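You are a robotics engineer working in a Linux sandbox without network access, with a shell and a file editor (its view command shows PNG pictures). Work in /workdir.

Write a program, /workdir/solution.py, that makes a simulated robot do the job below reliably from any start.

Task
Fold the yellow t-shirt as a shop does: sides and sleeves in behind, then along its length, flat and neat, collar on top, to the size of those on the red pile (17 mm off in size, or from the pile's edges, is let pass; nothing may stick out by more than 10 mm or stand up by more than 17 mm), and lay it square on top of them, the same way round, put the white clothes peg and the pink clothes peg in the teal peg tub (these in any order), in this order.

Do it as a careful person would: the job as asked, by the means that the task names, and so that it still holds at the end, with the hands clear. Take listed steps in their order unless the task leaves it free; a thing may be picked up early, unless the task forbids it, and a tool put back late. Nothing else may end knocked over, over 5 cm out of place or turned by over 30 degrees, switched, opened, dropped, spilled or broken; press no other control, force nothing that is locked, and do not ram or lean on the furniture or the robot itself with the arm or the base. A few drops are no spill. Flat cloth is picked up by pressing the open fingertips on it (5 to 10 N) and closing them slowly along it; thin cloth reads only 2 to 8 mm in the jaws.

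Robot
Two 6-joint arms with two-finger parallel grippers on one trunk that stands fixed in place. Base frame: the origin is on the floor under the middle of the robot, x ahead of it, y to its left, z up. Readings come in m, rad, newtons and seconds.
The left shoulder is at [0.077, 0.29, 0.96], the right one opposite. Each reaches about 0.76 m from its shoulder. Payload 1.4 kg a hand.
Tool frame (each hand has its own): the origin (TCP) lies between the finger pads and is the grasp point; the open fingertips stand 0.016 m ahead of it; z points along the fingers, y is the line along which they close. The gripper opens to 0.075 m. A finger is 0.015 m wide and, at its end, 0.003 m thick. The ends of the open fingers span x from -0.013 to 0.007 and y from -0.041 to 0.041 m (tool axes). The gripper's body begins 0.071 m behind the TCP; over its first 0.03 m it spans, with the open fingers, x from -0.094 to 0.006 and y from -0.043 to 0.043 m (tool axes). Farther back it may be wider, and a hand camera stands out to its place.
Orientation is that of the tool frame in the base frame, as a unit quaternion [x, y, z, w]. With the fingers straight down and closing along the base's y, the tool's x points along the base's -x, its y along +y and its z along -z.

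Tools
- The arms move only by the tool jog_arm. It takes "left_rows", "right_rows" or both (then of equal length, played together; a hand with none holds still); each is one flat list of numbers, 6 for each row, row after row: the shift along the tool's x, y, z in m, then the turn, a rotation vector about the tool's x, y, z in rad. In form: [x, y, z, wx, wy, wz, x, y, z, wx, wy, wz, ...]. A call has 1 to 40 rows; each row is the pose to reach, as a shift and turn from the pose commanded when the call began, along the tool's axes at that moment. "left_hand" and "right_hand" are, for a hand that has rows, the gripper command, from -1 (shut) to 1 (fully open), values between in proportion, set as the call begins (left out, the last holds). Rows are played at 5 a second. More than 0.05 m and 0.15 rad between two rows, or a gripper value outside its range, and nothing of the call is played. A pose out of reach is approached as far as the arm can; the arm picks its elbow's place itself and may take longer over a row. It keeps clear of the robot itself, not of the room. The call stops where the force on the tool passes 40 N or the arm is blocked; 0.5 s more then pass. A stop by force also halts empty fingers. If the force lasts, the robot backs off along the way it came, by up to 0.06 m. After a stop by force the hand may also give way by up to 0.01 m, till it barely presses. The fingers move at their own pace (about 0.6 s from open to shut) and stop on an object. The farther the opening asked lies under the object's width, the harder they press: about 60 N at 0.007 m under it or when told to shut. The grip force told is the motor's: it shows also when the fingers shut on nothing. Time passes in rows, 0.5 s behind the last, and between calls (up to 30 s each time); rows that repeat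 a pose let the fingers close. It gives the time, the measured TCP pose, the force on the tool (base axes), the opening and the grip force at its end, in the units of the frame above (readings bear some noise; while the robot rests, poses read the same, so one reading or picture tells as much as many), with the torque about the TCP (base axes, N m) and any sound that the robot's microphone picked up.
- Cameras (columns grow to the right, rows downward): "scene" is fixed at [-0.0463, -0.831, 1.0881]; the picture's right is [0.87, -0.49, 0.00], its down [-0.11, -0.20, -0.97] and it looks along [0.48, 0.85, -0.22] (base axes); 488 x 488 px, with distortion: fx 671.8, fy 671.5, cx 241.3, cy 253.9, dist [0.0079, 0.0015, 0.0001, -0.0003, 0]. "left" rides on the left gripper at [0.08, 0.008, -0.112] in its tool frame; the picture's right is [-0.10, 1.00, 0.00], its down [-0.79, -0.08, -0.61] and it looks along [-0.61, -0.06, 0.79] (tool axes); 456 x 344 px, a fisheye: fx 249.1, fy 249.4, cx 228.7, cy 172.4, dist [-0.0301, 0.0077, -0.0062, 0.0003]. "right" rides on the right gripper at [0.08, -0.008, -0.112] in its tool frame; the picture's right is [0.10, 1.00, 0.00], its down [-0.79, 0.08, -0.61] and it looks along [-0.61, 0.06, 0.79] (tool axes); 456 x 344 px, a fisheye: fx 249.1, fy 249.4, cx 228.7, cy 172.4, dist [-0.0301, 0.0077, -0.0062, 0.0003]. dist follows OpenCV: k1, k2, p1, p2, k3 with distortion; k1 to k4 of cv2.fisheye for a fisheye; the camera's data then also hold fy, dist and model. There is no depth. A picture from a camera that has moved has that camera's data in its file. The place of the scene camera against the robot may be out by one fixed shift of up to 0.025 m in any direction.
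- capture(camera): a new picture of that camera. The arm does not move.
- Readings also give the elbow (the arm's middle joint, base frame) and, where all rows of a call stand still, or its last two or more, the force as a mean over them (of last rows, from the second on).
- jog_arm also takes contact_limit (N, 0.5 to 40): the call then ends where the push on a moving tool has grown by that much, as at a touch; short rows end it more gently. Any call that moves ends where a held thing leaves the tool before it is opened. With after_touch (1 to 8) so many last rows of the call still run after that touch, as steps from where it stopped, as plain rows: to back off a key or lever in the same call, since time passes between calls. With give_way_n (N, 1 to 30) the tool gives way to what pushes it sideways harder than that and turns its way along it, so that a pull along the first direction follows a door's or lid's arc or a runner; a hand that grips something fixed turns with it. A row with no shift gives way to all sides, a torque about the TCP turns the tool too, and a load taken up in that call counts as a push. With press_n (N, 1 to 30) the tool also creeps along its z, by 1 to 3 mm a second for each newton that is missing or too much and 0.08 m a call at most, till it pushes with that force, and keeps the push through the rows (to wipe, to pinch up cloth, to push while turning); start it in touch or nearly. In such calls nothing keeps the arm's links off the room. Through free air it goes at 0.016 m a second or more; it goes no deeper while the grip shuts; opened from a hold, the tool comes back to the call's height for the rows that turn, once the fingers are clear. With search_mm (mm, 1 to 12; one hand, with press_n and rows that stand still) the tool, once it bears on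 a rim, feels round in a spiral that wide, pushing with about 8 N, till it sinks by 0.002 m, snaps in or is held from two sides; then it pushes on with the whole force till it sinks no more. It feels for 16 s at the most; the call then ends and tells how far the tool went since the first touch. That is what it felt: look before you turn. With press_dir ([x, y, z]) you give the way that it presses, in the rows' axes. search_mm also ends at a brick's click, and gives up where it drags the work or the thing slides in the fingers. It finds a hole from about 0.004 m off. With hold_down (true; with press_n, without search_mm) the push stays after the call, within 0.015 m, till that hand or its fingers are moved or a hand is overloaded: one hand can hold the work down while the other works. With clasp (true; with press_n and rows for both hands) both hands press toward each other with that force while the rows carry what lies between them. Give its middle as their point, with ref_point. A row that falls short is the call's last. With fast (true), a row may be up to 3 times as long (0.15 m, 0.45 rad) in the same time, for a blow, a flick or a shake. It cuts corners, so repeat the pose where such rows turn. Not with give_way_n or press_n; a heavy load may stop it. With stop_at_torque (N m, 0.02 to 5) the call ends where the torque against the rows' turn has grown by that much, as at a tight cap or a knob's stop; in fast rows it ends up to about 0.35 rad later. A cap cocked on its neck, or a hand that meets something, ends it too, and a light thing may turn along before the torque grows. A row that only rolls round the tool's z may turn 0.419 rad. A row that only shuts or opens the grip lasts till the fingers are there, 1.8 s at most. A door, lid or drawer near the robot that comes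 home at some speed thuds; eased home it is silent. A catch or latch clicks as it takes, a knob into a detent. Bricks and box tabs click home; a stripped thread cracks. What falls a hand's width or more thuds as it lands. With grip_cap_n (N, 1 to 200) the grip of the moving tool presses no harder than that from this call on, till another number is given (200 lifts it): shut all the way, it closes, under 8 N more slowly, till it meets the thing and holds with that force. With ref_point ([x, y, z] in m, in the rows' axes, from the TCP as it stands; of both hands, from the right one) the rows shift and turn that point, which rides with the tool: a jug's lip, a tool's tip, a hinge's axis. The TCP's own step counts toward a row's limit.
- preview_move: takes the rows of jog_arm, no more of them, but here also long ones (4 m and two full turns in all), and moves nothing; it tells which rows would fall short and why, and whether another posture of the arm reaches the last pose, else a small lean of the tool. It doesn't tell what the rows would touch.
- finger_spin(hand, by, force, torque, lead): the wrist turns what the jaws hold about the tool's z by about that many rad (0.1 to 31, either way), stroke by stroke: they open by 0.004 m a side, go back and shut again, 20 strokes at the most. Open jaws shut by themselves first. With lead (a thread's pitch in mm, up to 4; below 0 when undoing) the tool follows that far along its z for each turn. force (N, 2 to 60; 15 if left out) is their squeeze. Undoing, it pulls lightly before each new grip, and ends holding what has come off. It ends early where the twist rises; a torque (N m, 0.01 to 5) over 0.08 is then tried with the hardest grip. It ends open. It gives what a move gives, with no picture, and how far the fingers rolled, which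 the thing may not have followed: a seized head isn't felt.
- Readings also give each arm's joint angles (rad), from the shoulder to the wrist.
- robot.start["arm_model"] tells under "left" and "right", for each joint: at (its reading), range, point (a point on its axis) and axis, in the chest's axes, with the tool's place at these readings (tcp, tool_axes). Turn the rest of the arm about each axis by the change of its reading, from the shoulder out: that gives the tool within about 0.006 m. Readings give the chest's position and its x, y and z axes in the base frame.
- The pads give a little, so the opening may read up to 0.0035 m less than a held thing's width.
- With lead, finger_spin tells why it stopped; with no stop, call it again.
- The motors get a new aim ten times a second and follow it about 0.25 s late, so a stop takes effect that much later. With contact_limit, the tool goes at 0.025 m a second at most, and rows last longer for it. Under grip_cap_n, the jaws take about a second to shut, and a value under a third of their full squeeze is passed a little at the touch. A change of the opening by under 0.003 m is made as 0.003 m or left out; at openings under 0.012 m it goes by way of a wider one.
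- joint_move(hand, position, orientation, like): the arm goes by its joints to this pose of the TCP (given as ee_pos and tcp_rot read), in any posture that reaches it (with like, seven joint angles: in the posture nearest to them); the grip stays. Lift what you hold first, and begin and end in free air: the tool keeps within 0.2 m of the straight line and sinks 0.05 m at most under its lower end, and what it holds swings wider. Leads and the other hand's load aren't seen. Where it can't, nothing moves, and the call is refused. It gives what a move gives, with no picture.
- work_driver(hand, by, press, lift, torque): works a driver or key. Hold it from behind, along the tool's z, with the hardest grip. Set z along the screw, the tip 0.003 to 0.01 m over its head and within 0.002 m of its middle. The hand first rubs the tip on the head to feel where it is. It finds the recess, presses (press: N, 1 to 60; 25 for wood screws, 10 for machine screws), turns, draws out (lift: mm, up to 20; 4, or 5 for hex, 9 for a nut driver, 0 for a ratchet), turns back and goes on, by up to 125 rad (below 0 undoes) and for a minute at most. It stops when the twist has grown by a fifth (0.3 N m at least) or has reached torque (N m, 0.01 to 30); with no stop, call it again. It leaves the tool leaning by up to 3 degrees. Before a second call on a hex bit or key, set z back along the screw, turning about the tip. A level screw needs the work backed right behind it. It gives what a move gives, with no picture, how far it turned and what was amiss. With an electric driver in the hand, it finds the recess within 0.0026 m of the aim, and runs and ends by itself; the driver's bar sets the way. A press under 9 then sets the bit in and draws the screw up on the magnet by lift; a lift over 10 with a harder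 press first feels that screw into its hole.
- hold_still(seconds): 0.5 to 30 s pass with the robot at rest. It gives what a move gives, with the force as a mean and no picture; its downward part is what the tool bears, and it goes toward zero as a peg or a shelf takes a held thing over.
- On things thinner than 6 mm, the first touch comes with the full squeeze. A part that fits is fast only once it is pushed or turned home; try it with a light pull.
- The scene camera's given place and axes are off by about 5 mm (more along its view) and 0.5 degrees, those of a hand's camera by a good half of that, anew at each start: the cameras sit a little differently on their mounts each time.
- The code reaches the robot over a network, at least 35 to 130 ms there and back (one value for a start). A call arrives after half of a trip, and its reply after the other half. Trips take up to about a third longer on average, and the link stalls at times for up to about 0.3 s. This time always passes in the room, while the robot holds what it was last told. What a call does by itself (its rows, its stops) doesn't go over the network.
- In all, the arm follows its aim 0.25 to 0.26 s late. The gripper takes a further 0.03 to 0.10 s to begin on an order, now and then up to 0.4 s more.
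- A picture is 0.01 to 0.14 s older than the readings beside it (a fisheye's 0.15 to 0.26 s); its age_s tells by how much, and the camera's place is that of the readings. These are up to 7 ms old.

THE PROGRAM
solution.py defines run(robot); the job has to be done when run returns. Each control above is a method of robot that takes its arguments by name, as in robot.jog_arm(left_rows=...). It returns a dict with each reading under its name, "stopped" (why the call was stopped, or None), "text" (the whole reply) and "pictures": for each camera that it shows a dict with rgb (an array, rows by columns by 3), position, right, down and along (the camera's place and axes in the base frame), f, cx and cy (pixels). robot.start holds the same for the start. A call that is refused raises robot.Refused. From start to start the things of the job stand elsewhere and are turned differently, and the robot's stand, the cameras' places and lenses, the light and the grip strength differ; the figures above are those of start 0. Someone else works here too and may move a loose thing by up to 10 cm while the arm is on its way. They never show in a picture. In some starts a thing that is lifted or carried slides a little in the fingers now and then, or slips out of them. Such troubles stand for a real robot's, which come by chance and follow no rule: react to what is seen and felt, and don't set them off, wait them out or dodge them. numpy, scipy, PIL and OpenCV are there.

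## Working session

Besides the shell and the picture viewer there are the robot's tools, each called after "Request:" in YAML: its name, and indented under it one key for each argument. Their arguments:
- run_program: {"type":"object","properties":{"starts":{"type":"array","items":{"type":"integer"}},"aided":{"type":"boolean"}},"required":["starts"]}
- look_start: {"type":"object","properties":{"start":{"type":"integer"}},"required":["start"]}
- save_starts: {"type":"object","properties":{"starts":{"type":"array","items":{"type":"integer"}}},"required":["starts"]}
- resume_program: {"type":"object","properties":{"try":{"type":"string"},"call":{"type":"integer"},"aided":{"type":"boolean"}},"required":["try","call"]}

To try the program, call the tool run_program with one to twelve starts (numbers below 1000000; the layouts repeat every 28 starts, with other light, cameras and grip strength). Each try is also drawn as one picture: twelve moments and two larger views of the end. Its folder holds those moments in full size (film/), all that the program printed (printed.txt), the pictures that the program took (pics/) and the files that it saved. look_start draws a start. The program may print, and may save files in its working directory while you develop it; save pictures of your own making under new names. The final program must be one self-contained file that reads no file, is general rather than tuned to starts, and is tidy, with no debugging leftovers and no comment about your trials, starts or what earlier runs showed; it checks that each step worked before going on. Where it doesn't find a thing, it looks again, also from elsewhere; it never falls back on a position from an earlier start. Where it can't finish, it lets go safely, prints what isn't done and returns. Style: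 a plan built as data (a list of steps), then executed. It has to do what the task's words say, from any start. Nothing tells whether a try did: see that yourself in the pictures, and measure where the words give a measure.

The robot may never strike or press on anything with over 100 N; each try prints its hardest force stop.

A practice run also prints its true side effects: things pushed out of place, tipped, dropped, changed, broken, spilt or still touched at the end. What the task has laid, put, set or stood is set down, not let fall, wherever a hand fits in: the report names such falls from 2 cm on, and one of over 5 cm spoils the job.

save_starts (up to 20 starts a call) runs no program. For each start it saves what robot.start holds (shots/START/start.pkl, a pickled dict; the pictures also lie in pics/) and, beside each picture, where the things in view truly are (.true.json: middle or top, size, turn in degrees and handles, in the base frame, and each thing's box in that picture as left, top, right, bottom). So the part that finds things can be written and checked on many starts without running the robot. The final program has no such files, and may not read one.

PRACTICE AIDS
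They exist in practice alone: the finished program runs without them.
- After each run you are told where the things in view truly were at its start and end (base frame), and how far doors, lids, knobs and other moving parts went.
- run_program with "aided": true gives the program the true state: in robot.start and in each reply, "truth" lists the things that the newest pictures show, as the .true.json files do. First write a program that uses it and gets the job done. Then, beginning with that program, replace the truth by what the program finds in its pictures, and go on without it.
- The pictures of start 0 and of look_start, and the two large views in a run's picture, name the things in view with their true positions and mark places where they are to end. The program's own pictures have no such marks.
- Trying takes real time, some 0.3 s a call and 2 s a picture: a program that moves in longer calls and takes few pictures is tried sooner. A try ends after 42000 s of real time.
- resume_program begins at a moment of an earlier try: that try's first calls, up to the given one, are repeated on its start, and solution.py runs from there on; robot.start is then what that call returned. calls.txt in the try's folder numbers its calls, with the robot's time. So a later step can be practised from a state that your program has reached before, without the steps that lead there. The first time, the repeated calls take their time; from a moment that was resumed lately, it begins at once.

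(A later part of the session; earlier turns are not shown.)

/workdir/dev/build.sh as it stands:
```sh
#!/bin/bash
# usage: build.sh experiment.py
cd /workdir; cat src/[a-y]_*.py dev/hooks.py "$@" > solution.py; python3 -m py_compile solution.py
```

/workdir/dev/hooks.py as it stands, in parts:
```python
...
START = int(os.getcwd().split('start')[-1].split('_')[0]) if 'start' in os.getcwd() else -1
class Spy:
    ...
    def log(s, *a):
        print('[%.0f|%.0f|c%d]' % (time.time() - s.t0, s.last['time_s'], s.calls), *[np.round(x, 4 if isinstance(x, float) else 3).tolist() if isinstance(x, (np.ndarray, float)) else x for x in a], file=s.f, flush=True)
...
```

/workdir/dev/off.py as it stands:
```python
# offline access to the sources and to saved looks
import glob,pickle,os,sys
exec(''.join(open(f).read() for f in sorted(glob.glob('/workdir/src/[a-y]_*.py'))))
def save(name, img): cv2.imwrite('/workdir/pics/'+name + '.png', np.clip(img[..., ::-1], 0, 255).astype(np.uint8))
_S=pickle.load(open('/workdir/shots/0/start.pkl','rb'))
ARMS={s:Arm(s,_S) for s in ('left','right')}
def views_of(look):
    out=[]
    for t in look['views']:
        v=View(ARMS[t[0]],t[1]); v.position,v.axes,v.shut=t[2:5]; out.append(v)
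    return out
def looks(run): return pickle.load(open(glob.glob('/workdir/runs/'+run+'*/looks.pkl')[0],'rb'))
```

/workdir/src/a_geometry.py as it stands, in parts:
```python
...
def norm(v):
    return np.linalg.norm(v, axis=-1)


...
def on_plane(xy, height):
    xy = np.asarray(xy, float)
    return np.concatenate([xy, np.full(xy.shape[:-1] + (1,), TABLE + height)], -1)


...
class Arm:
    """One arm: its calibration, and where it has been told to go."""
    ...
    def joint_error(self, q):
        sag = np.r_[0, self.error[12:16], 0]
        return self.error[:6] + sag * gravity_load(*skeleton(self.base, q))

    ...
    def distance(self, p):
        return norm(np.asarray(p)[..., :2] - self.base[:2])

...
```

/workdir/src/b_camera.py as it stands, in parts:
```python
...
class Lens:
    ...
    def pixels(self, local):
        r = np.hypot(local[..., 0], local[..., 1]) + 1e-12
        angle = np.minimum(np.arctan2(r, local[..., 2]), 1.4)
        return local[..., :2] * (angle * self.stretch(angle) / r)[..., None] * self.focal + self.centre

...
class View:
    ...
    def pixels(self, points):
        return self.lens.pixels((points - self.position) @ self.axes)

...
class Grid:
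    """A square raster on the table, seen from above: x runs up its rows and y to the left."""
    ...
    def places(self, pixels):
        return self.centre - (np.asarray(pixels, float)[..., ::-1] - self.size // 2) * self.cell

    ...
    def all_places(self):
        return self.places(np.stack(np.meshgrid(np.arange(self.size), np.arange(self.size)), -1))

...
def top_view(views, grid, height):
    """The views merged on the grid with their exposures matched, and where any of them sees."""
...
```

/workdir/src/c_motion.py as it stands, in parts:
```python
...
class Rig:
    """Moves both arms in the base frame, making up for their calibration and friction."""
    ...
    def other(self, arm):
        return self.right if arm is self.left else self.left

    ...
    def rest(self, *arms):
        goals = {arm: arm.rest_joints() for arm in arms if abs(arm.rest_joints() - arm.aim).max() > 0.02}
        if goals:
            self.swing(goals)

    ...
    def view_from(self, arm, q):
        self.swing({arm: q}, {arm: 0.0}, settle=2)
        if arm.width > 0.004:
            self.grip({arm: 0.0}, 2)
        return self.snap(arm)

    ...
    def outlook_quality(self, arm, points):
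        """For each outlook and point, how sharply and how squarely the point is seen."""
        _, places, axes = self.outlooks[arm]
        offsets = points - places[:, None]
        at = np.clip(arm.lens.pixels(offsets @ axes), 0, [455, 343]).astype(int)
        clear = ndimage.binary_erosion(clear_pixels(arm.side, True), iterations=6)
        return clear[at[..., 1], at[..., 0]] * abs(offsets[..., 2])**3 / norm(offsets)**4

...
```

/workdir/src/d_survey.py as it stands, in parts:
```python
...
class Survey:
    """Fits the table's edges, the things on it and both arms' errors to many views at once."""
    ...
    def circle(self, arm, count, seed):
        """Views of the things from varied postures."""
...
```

View /workdir/pics/tmp.png

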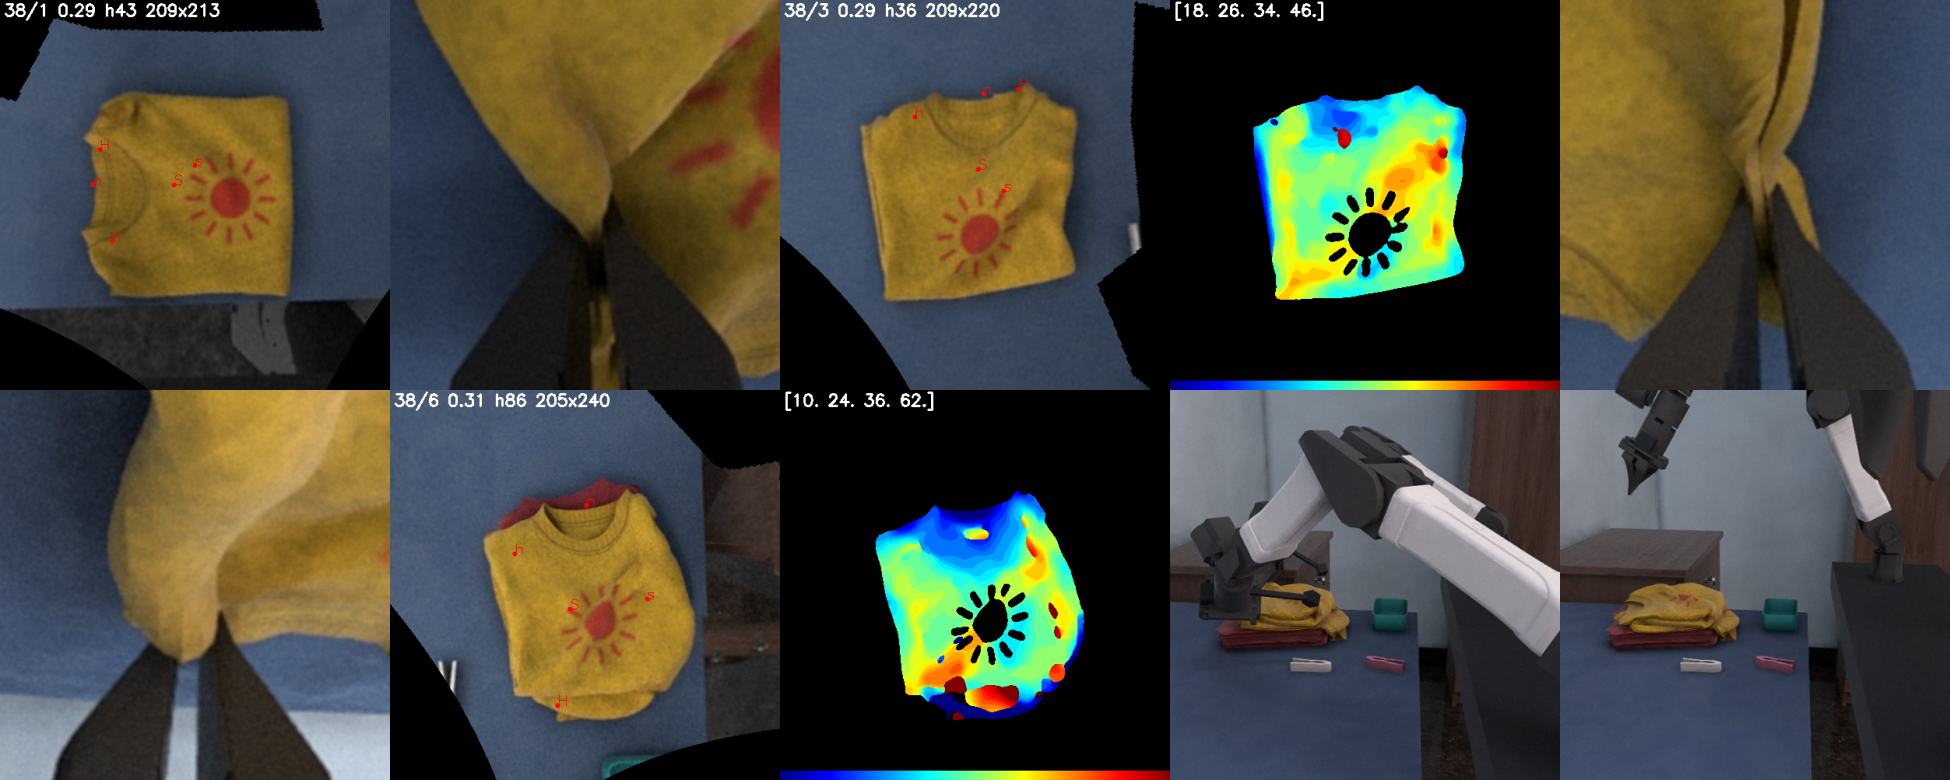

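```bash
cd /workdir
cat > dev/x17.py <<'EOF'
def run(robot):
    spy = Spy(robot); rig = Rig(spy); sv = Survey(rig); out = {}
    try: sv.run()
    except Trouble as e: spy.log('TROUBLE', e)
    spy.log(len(sv.views), sv.fit, sv.table, {k: v.round(3).tolist() for k, v in sv.places.items()})
    pack = lambda V: [(v.arm.side, v.rgb, v.position, v.axes, v.shut, v.q, v.way) for v in V]
    out = dict(views=pack(sv.views), table=sv.table, places=sv.places, errors=[a.error for a in rig.arms])
    for name, half in (('pile', .15), ('tub', .07), ('white peg', .05), ('pink peg', .05)):
        if name in sv.places:
            c = sv.places[name]; arm = min(rig.arms, key=lambda a: a.distance(c)); rig.rest(rig.other(arm))
            Q = rig.outlook_quality(arm, on_plane(Grid(c, half, half / 3).all_places().reshape(-1, 2), .02)); order = list(np.argsort(-np.log(Q + .05).sum(1))); C = rig.outlooks[arm][1]; ch = [order[0]]
            for _ in range(2): ch.append(next(i for i in order if norm(C[ch] - C[i]).min() > .09))
            out[name] = dict(views=pack([rig.view_from(arm, q - arm.joint_error(q)) for q in rig.outlooks[arm][0][ch]]))
    out['truth'] = spy.truth; out['start'] = robot.start; pickle.dump(out, open('/workdir/dev/sv/%d.pkl' % START, 'wb'))
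EOF
mkdir -p dev/sv; bash dev/build.sh dev/x17.py; df -h /workdir | tail -1
```

```text
/dev/vda        252G  2.2G   79G   3% /
```

Request:
run_program:
  starts: [2,5,6,11,13,14,15,16,17,18,19,22]
  aided: true

```text
start 2: the program ran to its end; ended at 133 s after 112 calls; force stops 0; side effects: none; picture: runs/027_start2/film.png
truly, at the start (base frame, m): yellow t-shirt middle [0.373, 0.488, 0.766], its own corners (two of the hem, then the upper outer ends) [[0.387, 0.5, 0.741], [0.321, 0.497, 0.741], [0.279, 0.494, 0.745], [0.469, 0.513, 0.741]], the middle of its top edge [0.271, 0.54, 0.741], 24% lying open; white clothes peg middle [0.396, 0.236, 0.748], turned -72.0 degrees; teal peg tub top [0.566, -0.006, 0.744], turned -62.0 degrees; pink clothes peg middle [0.519, 0.107, 0.748], turned -178.0 degrees
truly, at the end (base frame, m): yellow t-shirt middle [0.373, 0.488, 0.766], its own corners (two of the hem, then the upper outer ends) [[0.387, 0.5, 0.741], [0.321, 0.497, 0.741], [0.279, 0.494, 0.745], [0.469, 0.513, 0.741]], the middle of its top edge [0.271, 0.54, 0.741], 24% lying open; white clothes peg middle [0.396, 0.236, 0.748], turned -72.0 degrees; teal peg tub top [0.566, -0.006, 0.744], turned -62.0 degrees; pink clothes peg middle [0.519, 0.107, 0.748], turned -178.0 degrees; teal peg tub middle [0.566, -0.006, 0.76], turned -62.0 degrees; folded red t-shirt middle [0.707, 0.22, 0.771], turned -47.0 degrees; folded red t-shirt middle [0.705, 0.22, 0.75], turned -49.0 degrees

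start 5: the program ran to its end; ended at 124 s after 110 calls; force stops 0; side effects: none; picture: runs/027_start5/film.png
truly, at the start (base frame, m): yellow t-shirt middle [0.381, 0.432, 0.766], its own corners (two of the hem, then the upper outer ends) [[0.4, 0.437, 0.741], [0.339, 0.465, 0.741], [0.3, 0.481, 0.745], [0.478, 0.411, 0.741]], the middle of its top edge [0.315, 0.526, 0.741], 24% lying open; white clothes peg middle [0.443, 0.189, 0.748], turned 49.0 degrees; teal peg tub top [0.614, 0.092, 0.744], turned -63.0 degrees; pink clothes peg middle [0.523, 0.15, 0.748], turned 42.0 degrees
truly, at the end (base frame, m): yellow t-shirt middle [0.381, 0.432, 0.766], its own corners (two of the hem, then the upper outer ends) [[0.4, 0.437, 0.741], [0.339, 0.465, 0.741], [0.3, 0.481, 0.745], [0.478, 0.411, 0.741]], the middle of its top edge [0.315, 0.526, 0.741], 24% lying open; white clothes peg middle [0.443, 0.189, 0.748], turned 49.0 degrees; teal peg tub top [0.614, 0.092, 0.744], turned -63.0 degrees; pink clothes peg middle [0.523, 0.15, 0.748], turned 42.0 degrees; teal peg tub middle [0.614, 0.092, 0.76], turned -63.0 degrees; folded red t-shirt middle [0.712, 0.317, 0.771], turned -36.0 degrees; folded red t-shirt middle [0.705, 0.323, 0.75], turned -38.0 degrees

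start 6: the program ran to its end; ended at 127 s after 110 calls; force stops 0; side effects: none; picture: runs/027_start6/film.png
truly, at the start (base frame, m): yellow t-shirt middle [0.683, 0.154, 0.766], its own corners (two of the hem, then the upper outer ends) [[0.701, 0.146, 0.741], [0.67, 0.205, 0.741], [0.649, 0.242, 0.745], [0.746, 0.077, 0.741]], the middle of its top edge [0.688, 0.269, 0.741], 24% lying open; white clothes peg middle [0.435, -0.135, 0.748], turned -66.0 degrees; teal peg tub top [0.437, -0.352, 0.744], turned -99.0 degrees; pink clothes peg middle [0.424, -0.228, 0.748], turned 3.0 degrees; teal peg tub middle [0.437, -0.352, 0.76], turned -99.0 degrees; folded red t-shirt middle [0.695, -0.279, 0.771], turned -102.0 degrees; folded red t-shirt middle [0.693, -0.278, 0.75], turned -105.0 degrees
truly, at the end (base frame, m): yellow t-shirt middle [0.683, 0.154, 0.766], its own corners (two of the hem, then the upper outer ends) [[0.701, 0.146, 0.741], [0.67, 0.205, 0.741], [0.649, 0.242, 0.745], [0.746, 0.077, 0.741]], the middle of its top edge [0.688, 0.269, 0.741], 24% lying open; white clothes peg middle [0.435, -0.135, 0.748], turned -66.0 degrees; teal peg tub top [0.437, -0.352, 0.744], turned -99.0 degrees; pink clothes peg middle [0.424, -0.228, 0.748], turned 3.0 degrees; teal peg tub middle [0.437, -0.352, 0.76], turned -99.0 degrees; folded red t-shirt middle [0.695, -0.279, 0.771], turned -102.0 degrees; folded red t-shirt middle [0.693, -0.278, 0.75], turned -105.0 degrees
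truly, parts that move: top dark chest of drawers dark drawer slides from 0 (shut) to 313 (open) mm: 0 at the start, 0 to 0 on the way, 0 at the end

start 11: the program ran to its end; ended at 123 s after 111 calls; force stops 0; side effects: none; picture: runs/027_start11/film.png
truly, at the start (base frame, m): yellow t-shirt middle [0.405, 0.173, 0.766], its own corners (two of the hem, then the upper outer ends) [[0.424, 0.173, 0.741], [0.371, 0.213, 0.741], [0.336, 0.238, 0.745], [0.495, 0.13, 0.741]], the middle of its top edge [0.36, 0.278, 0.741], 24% lying open; white clothes peg middle [0.467, -0.072, 0.748], turned -18.0 degrees; teal peg tub top [0.61, -0.262, 0.744], turned -37.0 degrees; pink clothes peg middle [0.514, -0.182, 0.748], turned 21.0 degrees; folded red t-shirt middle [0.669, 0.063, 0.771], turned -31.0 degrees; folded red t-shirt middle [0.662, 0.069, 0.75], turned -33.0 degrees
truly, at the end (base frame, m): yellow t-shirt middle [0.405, 0.173, 0.766], its own corners (two of the hem, then the upper outer ends) [[0.424, 0.173, 0.741], [0.371, 0.213, 0.741], [0.336, 0.238, 0.745], [0.495, 0.13, 0.741]], the middle of its top edge [0.36, 0.278, 0.741], 24% lying open; white clothes peg middle [0.467, -0.072, 0.748], turned -18.0 degrees; teal peg tub top [0.61, -0.262, 0.744], turned -37.0 degrees; pink clothes peg middle [0.514, -0.182, 0.748], turned 21.0 degrees; teal peg tub middle [0.61, -0.262, 0.76], turned -37.0 degrees; folded red t-shirt middle [0.669, 0.063, 0.771], turned -31.0 degrees; folded red t-shirt middle [0.662, 0.069, 0.75], turned -33.0 degrees

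start 13: the program ran to its end; ended at 117 s after 110 calls; force stops 0; side effects: none; picture: runs/027_start13/film.png
truly, at the start (base frame, m): yellow t-shirt middle [0.449, 0.173, 0.766], its own corners (two of the hem, then the upper outer ends) [[0.468, 0.175, 0.741], [0.412, 0.211, 0.741], [0.375, 0.232, 0.745], [0.542, 0.138, 0.741]], the middle of its top edge [0.396, 0.275, 0.741], 24% lying open; white clothes peg middle [0.468, -0.018, 0.748], turned -16.0 degrees; teal peg tub top [0.654, -0.249, 0.744], turned -44.0 degrees; pink clothes peg middle [0.536, -0.129, 0.748], turned -173.0 degrees
truly, at the end (base frame, m): yellow t-shirt middle [0.449, 0.173, 0.766], its own corners (two of the hem, then the upper outer ends) [[0.468, 0.175, 0.741], [0.412, 0.211, 0.741], [0.375, 0.232, 0.745], [0.542, 0.138, 0.741]], the middle of its top edge [0.396, 0.275, 0.741], 24% lying open; white clothes peg middle [0.468, -0.018, 0.748], turned -16.0 degrees; teal peg tub top [0.654, -0.249, 0.744], turned -44.0 degrees; pink clothes peg middle [0.536, -0.129, 0.748], turned -173.0 degrees; folded red t-shirt middle [0.725, -0.016, 0.771], turned -32.0 degrees; folded red t-shirt middle [0.718, -0.01, 0.75], turned -35.0 degrees; teal peg tub middle [0.654, -0.249, 0.76], turned -44.0 degrees; oil lamp leaflet middle [0.169, 0.812, 0.873], turned -45.0 degrees

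start 14: the program ran to its end; ended at 137 s after 111 calls; force stops 0; side effects: none; picture: runs/027_start14/film.png
truly, at the start (base frame, m): yellow t-shirt middle [0.422, 0.18, 0.766], its own corners (two of the hem, then the upper outer ends) [[0.44, 0.183, 0.741], [0.381, 0.214, 0.741], [0.344, 0.233, 0.745], [0.517, 0.152, 0.741]], the middle of its top edge [0.361, 0.277, 0.741], 24% lying open; white clothes peg middle [0.463, -0.109, 0.748], turned -86.0 degrees; teal peg tub top [0.626, -0.247, 0.744], turned -52.0 degrees; pink clothes peg middle [0.522, -0.187, 0.748], turned 41.0 degrees; folded red t-shirt middle [0.628, 0.047, 0.771], turned -14.0 degrees; folded red t-shirt middle [0.626, 0.043, 0.75], turned -17.0 degrees
truly, at the end (base frame, m): yellow t-shirt middle [0.422, 0.18, 0.766], its own corners (two of the hem, then the upper outer ends) [[0.44, 0.183, 0.741], [0.381, 0.214, 0.741], [0.344, 0.233, 0.745], [0.517, 0.152, 0.741]], the middle of its top edge [0.361, 0.277, 0.741], 24% lying open; white clothes peg middle [0.463, -0.109, 0.748], turned -86.0 degrees; teal peg tub top [0.626, -0.247, 0.744], turned -52.0 degrees; pink clothes peg middle [0.522, -0.187, 0.748], turned 41.0 degrees; teal peg tub middle [0.626, -0.247, 0.76], turned -52.0 degrees; folded red t-shirt middle [0.628, 0.047, 0.771], turned -14.0 degrees; folded red t-shirt middle [0.626, 0.043, 0.75], turned -17.0 degrees

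start 15: the program ran to its end; ended at 129 s after 110 calls; force stops 0; side effects: none; picture: runs/027_start15/film.png
truly, at the start (base frame, m): yellow t-shirt middle [0.419, 0.421, 0.766], its own corners (two of the hem, then the upper outer ends) [[0.437, 0.424, 0.741], [0.38, 0.457, 0.741], [0.343, 0.478, 0.745], [0.512, 0.389, 0.741]], the middle of its top edge [0.362, 0.521, 0.741], 24% lying open; white clothes peg middle [0.438, 0.174, 0.748], turned 68.0 degrees; teal peg tub top [0.584, 0.007, 0.744], turned -32.0 degrees; pink clothes peg middle [0.527, 0.086, 0.748], turned 32.0 degrees; folded red t-shirt middle [0.621, 0.283, 0.771], turned -68.0 degrees; folded red t-shirt middle [0.613, 0.288, 0.75], turned -71.0 degrees
truly, at the end (base frame, m): yellow t-shirt middle [0.419, 0.421, 0.766], its own corners (two of the hem, then the upper outer ends) [[0.437, 0.424, 0.741], [0.38, 0.457, 0.741], [0.343, 0.478, 0.745], [0.512, 0.389, 0.741]], the middle of its top edge [0.362, 0.521, 0.741], 24% lying open; white clothes peg middle [0.438, 0.174, 0.748], turned 68.0 degrees; teal peg tub top [0.584, 0.007, 0.744], turned -32.0 degrees; pink clothes peg middle [0.527, 0.086, 0.748], turned 32.0 degrees; teal peg tub middle [0.584, 0.007, 0.76], turned -32.0 degrees; folded red t-shirt middle [0.621, 0.283, 0.771], turned -68.0 degrees; folded red t-shirt middle [0.613, 0.288, 0.75], turned -71.0 degrees

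start 16: the program ran to its end; ended at 138 s after 113 calls; force stops 0; side effects: none; picture: runs/027_start16/film.png
truly, at the start (base frame, m): yellow t-shirt middle [0.414, 0.307, 0.766], its own corners (two of the hem, then the upper outer ends) [[0.43, 0.316, 0.741], [0.364, 0.327, 0.741], [0.323, 0.334, 0.745], [0.512, 0.311, 0.741]], the middle of its top edge [0.325, 0.381, 0.741], 24% lying open; white clothes peg middle [0.463, 0.005, 0.748], turned -65.0 degrees; pink clothes peg middle [0.491, -0.089, 0.748], turned 30.0 degrees
truly, at the end (base frame, m): yellow t-shirt middle [0.414, 0.307, 0.766], its own corners (two of the hem, then the upper outer ends) [[0.43, 0.316, 0.741], [0.364, 0.327, 0.741], [0.323, 0.334, 0.745], [0.512, 0.311, 0.741]], the middle of its top edge [0.325, 0.381, 0.741], 24% lying open; white clothes peg middle [0.463, 0.005, 0.748], turned -65.0 degrees; teal peg tub top [0.609, -0.17, 0.744], turned -30.0 degrees; pink clothes peg middle [0.491, -0.089, 0.748], turned 30.0 degrees; teal peg tub middle [0.609, -0.17, 0.76], turned -30.0 degrees; folded red t-shirt middle [0.732, 0.037, 0.771], turned -48.0 degrees; folded red t-shirt middle [0.731, 0.036, 0.75], turned -50.0 degrees

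start 17: the program ran to its end; ended at 127 s after 111 calls; force stops 0; side effects: none; picture: runs/027_start17/film.png
truly, at the start (base frame, m): yellow t-shirt middle [0.428, 0.175, 0.766], its own corners (two of the hem, then the upper outer ends) [[0.444, 0.185, 0.741], [0.378, 0.193, 0.741], [0.336, 0.198, 0.745], [0.526, 0.182, 0.741]], the middle of its top edge [0.337, 0.245, 0.741], 24% lying open; white clothes peg middle [0.378, -0.042, 0.748], turned -168.0 degrees; teal peg tub top [0.61, -0.239, 0.744], turned -77.0 degrees; pink clothes peg middle [0.5, -0.202, 0.748], turned -152.0 degrees; folded red t-shirt middle [0.666, 0.056, 0.771], turned -21.0 degrees; folded red t-shirt middle [0.663, 0.055, 0.75], turned -24.0 degrees
truly, at the end (base frame, m): yellow t-shirt middle [0.428, 0.175, 0.766], its own corners (two of the hem, then the upper outer ends) [[0.444, 0.185, 0.741], [0.378, 0.193, 0.741], [0.336, 0.198, 0.745], [0.526, 0.182, 0.741]], the middle of its top edge [0.337, 0.245, 0.741], 24% lying open; white clothes peg middle [0.378, -0.042, 0.748], turned -168.0 degrees; teal peg tub top [0.61, -0.239, 0.744], turned -77.0 degrees; pink clothes peg middle [0.5, -0.202, 0.748], turned -152.0 degrees; teal peg tub middle [0.61, -0.239, 0.76], turned -77.0 degrees; folded red t-shirt middle [0.666, 0.056, 0.771], turned -21.0 degrees; folded red t-shirt middle [0.663, 0.055, 0.75], turned -24.0 degrees

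start 18: the program ran to its end; ended at 125 s after 110 calls; force stops 0; side effects: none; picture: runs/027_start18/film.png
truly, at the start (base frame, m): yellow t-shirt middle [0.338, 0.479, 0.766], its own corners (two of the hem, then the upper outer ends) [[0.353, 0.49, 0.741], [0.286, 0.493, 0.741], [0.244, 0.495, 0.745], [0.435, 0.494, 0.741]], the middle of its top edge [0.241, 0.542, 0.741], 24% lying open; white clothes peg middle [0.392, 0.259, 0.748], turned 38.0 degrees; teal peg tub top [0.581, 0.101, 0.744], turned -46.0 degrees; pink clothes peg middle [0.45, 0.173, 0.748], turned 13.0 degrees; teal peg tub middle [0.581, 0.101, 0.76], turned -46.0 degrees; folded red t-shirt middle [0.627, 0.361, 0.771], turned -31.0 degrees; folded red t-shirt middle [0.62, 0.367, 0.75], turned -34.0 degrees
truly, at the end (base frame, m): yellow t-shirt middle [0.338, 0.479, 0.766], its own corners (two of the hem, then the upper outer ends) [[0.353, 0.49, 0.741], [0.286, 0.493, 0.741], [0.244, 0.495, 0.745], [0.435, 0.494, 0.741]], the middle of its top edge [0.241, 0.542, 0.741], 24% lying open; white clothes peg middle [0.392, 0.259, 0.748], turned 38.0 degrees; teal peg tub top [0.581, 0.101, 0.744], turned -46.0 degrees; pink clothes peg middle [0.45, 0.173, 0.748], turned 13.0 degrees; teal peg tub middle [0.581, 0.101, 0.76], turned -46.0 degrees; folded red t-shirt middle [0.627, 0.361, 0.771], turned -31.0 degrees; folded red t-shirt middle [0.62, 0.367, 0.75], turned -34.0 degrees

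start 19: the program ran to its end; ended at 133 s after 110 calls; force stops 0; side effects: none; picture: runs/027_start19/film.png
truly, at the start (base frame, m): yellow t-shirt middle [0.507, 0.124, 0.766], its own corners (two of the hem, then the upper outer ends) [[0.524, 0.114, 0.741], [0.5, 0.177, 0.741], [0.484, 0.216, 0.745], [0.56, 0.04, 0.741]], the middle of its top edge [0.526, 0.237, 0.741], 24% lying open; white clothes peg middle [0.449, -0.034, 0.748], turned -68.0 degrees; teal peg tub top [0.391, -0.316, 0.744], turned -99.0 degrees; pink clothes peg middle [0.413, -0.115, 0.748], turned -11.0 degrees; teal peg tub middle [0.391, -0.316, 0.76], turned -99.0 degrees
truly, at the end (base frame, m): yellow t-shirt middle [0.507, 0.124, 0.766], its own corners (two of the hem, then the upper outer ends) [[0.524, 0.114, 0.741], [0.5, 0.177, 0.741], [0.484, 0.216, 0.745], [0.56, 0.04, 0.741]], the middle of its top edge [0.526, 0.237, 0.741], 24% lying open; white clothes peg middle [0.449, -0.034, 0.748], turned -68.0 degrees; teal peg tub top [0.391, -0.316, 0.744], turned -99.0 degrees; pink clothes peg middle [0.413, -0.115, 0.748], turned -11.0 degrees; teal peg tub middle [0.391, -0.316, 0.76], turned -99.0 degrees; folded red t-shirt middle [0.614, -0.225, 0.771], turned -67.0 degrees; folded red t-shirt middle [0.611, -0.223, 0.75], turned -69.0 degrees

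start 22: the program ran to its end; ended at 126 s after 111 calls; force stops 0; side effects: none; picture: runs/027_start22/film.png
truly, at the start (base frame, m): yellow t-shirt middle [0.589, 0.332, 0.766], its own corners (two of the hem, then the upper outer ends) [[0.606, 0.325, 0.741], [0.575, 0.384, 0.741], [0.554, 0.421, 0.745], [0.652, 0.256, 0.741]], the middle of its top edge [0.593, 0.447, 0.741], 24% lying open; white clothes peg middle [0.379, 0.014, 0.748], turned 8.0 degrees; teal peg tub top [0.386, -0.145, 0.744], turned -107.0 degrees; pink clothes peg middle [0.491, 0.056, 0.748], turned 32.0 degrees; teal peg tub middle [0.386, -0.145, 0.76], turned -107.0 degrees
truly, at the end (base frame, m): yellow t-shirt middle [0.589, 0.332, 0.766], its own corners (two of the hem, then the upper outer ends) [[0.606, 0.325, 0.741], [0.575, 0.384, 0.741], [0.554, 0.421, 0.745], [0.652, 0.256, 0.741]], the middle of its top edge [0.593, 0.447, 0.741], 24% lying open; white clothes peg middle [0.379, 0.014, 0.748], turned 8.0 degrees; pink clothes peg middle [0.491, 0.056, 0.748], turned 32.0 degrees; folded red t-shirt middle [0.609, -0.103, 0.771], turned -90.0 degrees; folded red t-shirt middle [0.607, -0.1, 0.75], turned -93.0 degrees; teal peg tub middle [0.386, -0.145, 0.76], turned -107.0 degrees
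truly, parts that move: top dark chest of drawers dark drawer slides from 0 (shut) to 313 (open) mm: 0 at the start, 0 to 0 on the way, 0 at the end
```

```bash
cd /workdir; for d in runs/027_*; do echo -n "${d#*start} "; cut -c1-110 $d/log.txt; tail -n 2 $d/printed.txt; done
cat > /tmp/a.py <<'EOF'
exec(open('/workdir/dev/off.py').read())
T=[]
for n in (2,5,15,18,11,13,14,16,17,6,19,22):
    try: D=pickle.load(open('/workdir/dev/sv/%d.pkl'%n,'rb'))
    except Exception: T.append(np.zeros((401,401,3))); continue
    for s in ARMS: ARMS[s]=Arm(s,D['start'])
    g=Grid((.5,.15),.6,.003); img,_=top_view(views_of(D),g,.005)
    for a,c in zip(ARMS.values(),((0,255,0),(255,150,0))):
        for r in (.02,.65,.76): cv2.circle(img,tuple(g.pixels(a.base).astype(int)),int(r/g.cell),c,1)
    cv2.rectangle(img,tuple(g.pixels((.14,.44)).astype(int)),tuple(g.pixels((-.1,-.44)).astype(int)),(255,255,255))
    cv2.putText(img,str(n),(5,20),0,.7,(255,255,255),2); T.append(img[:401,:401])
save('tmp',np.vstack([np.hstack(T[i:i+4]) for i in (0,4,8)]))
EOF
python3 /tmp/a.py
```

```text
11 [85|92|c86] 40 0.5002 [0.775, 0.163, -0.687, 0.881, 0.026] {'white peg': [0.457, -0.072], 'pink peg': [0.502, 
13 [83|93|c86] 40 0.4616 [0.775, 0.214, -0.745, 0.93, 0.024] {'white peg': [0.463, -0.022], 'pink peg': [0.535, -
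14 [89|104|c86] 40 0.5077 [0.788, 0.163, -0.699, 0.883, 0.025] {'white peg': [0.463, -0.109], 'pink peg': [0.52, 
15 [87|98|c86] 40 0.4978 [0.791, 0.31, -0.488, 1.03, 0.024] {'white peg': [0.426, 0.178], 'pink peg': [0.514, 0.0
16 [87|101|c86] 40 0.5804 [0.797, 0.216, -0.647, 0.938, 0.02] {'white peg': [0.462, 0.015], 'pink peg': [0.491, -
17 [86|93|c86] 40 0.4983 [0.769, 0.172, -0.7, 0.895, 0.024] {'white peg': [0.387, -0.045], 'pink peg': [0.505, -0
18 [84|95|c86] 40 0.5025 [0.765, 0.372, -0.446, 1.087, 0.027] {'white peg': [0.4, 0.255], 'pink peg': [0.454, 0.1
19 [87|101|c86] 40 0.4053 [0.014, 0.316, -0.397, 1.029, 0.016] {'white peg': [0.451, -0.025], 'pink peg': [0.414,
2 [86|100|c86] 40 0.5574 [0.781, 0.313, -0.487, 1.03, 0.02] {'white peg': [0.388, 0.244], 'pink peg': [0.514, 0.
22 [84|97|c86] 40 0.3795 [-0.017, 0.315, -0.25, 1.025, 0.017] {'white peg': [0.377, 0.008], 'pink peg': [0.489, 0
5 [84|94|c86] 40 0.4934 [0.757, 0.361, -0.482, 1.076, 0.028] {'white peg': [0.433, 0.183], 'pink peg': [0.511, 0
6 [86|100|c86] 40 0.4741 [0.014, 0.349, -0.449, 1.048, 0.013] {'white peg': [0.42, -0.13], 'pink peg': [0.41, -0
```

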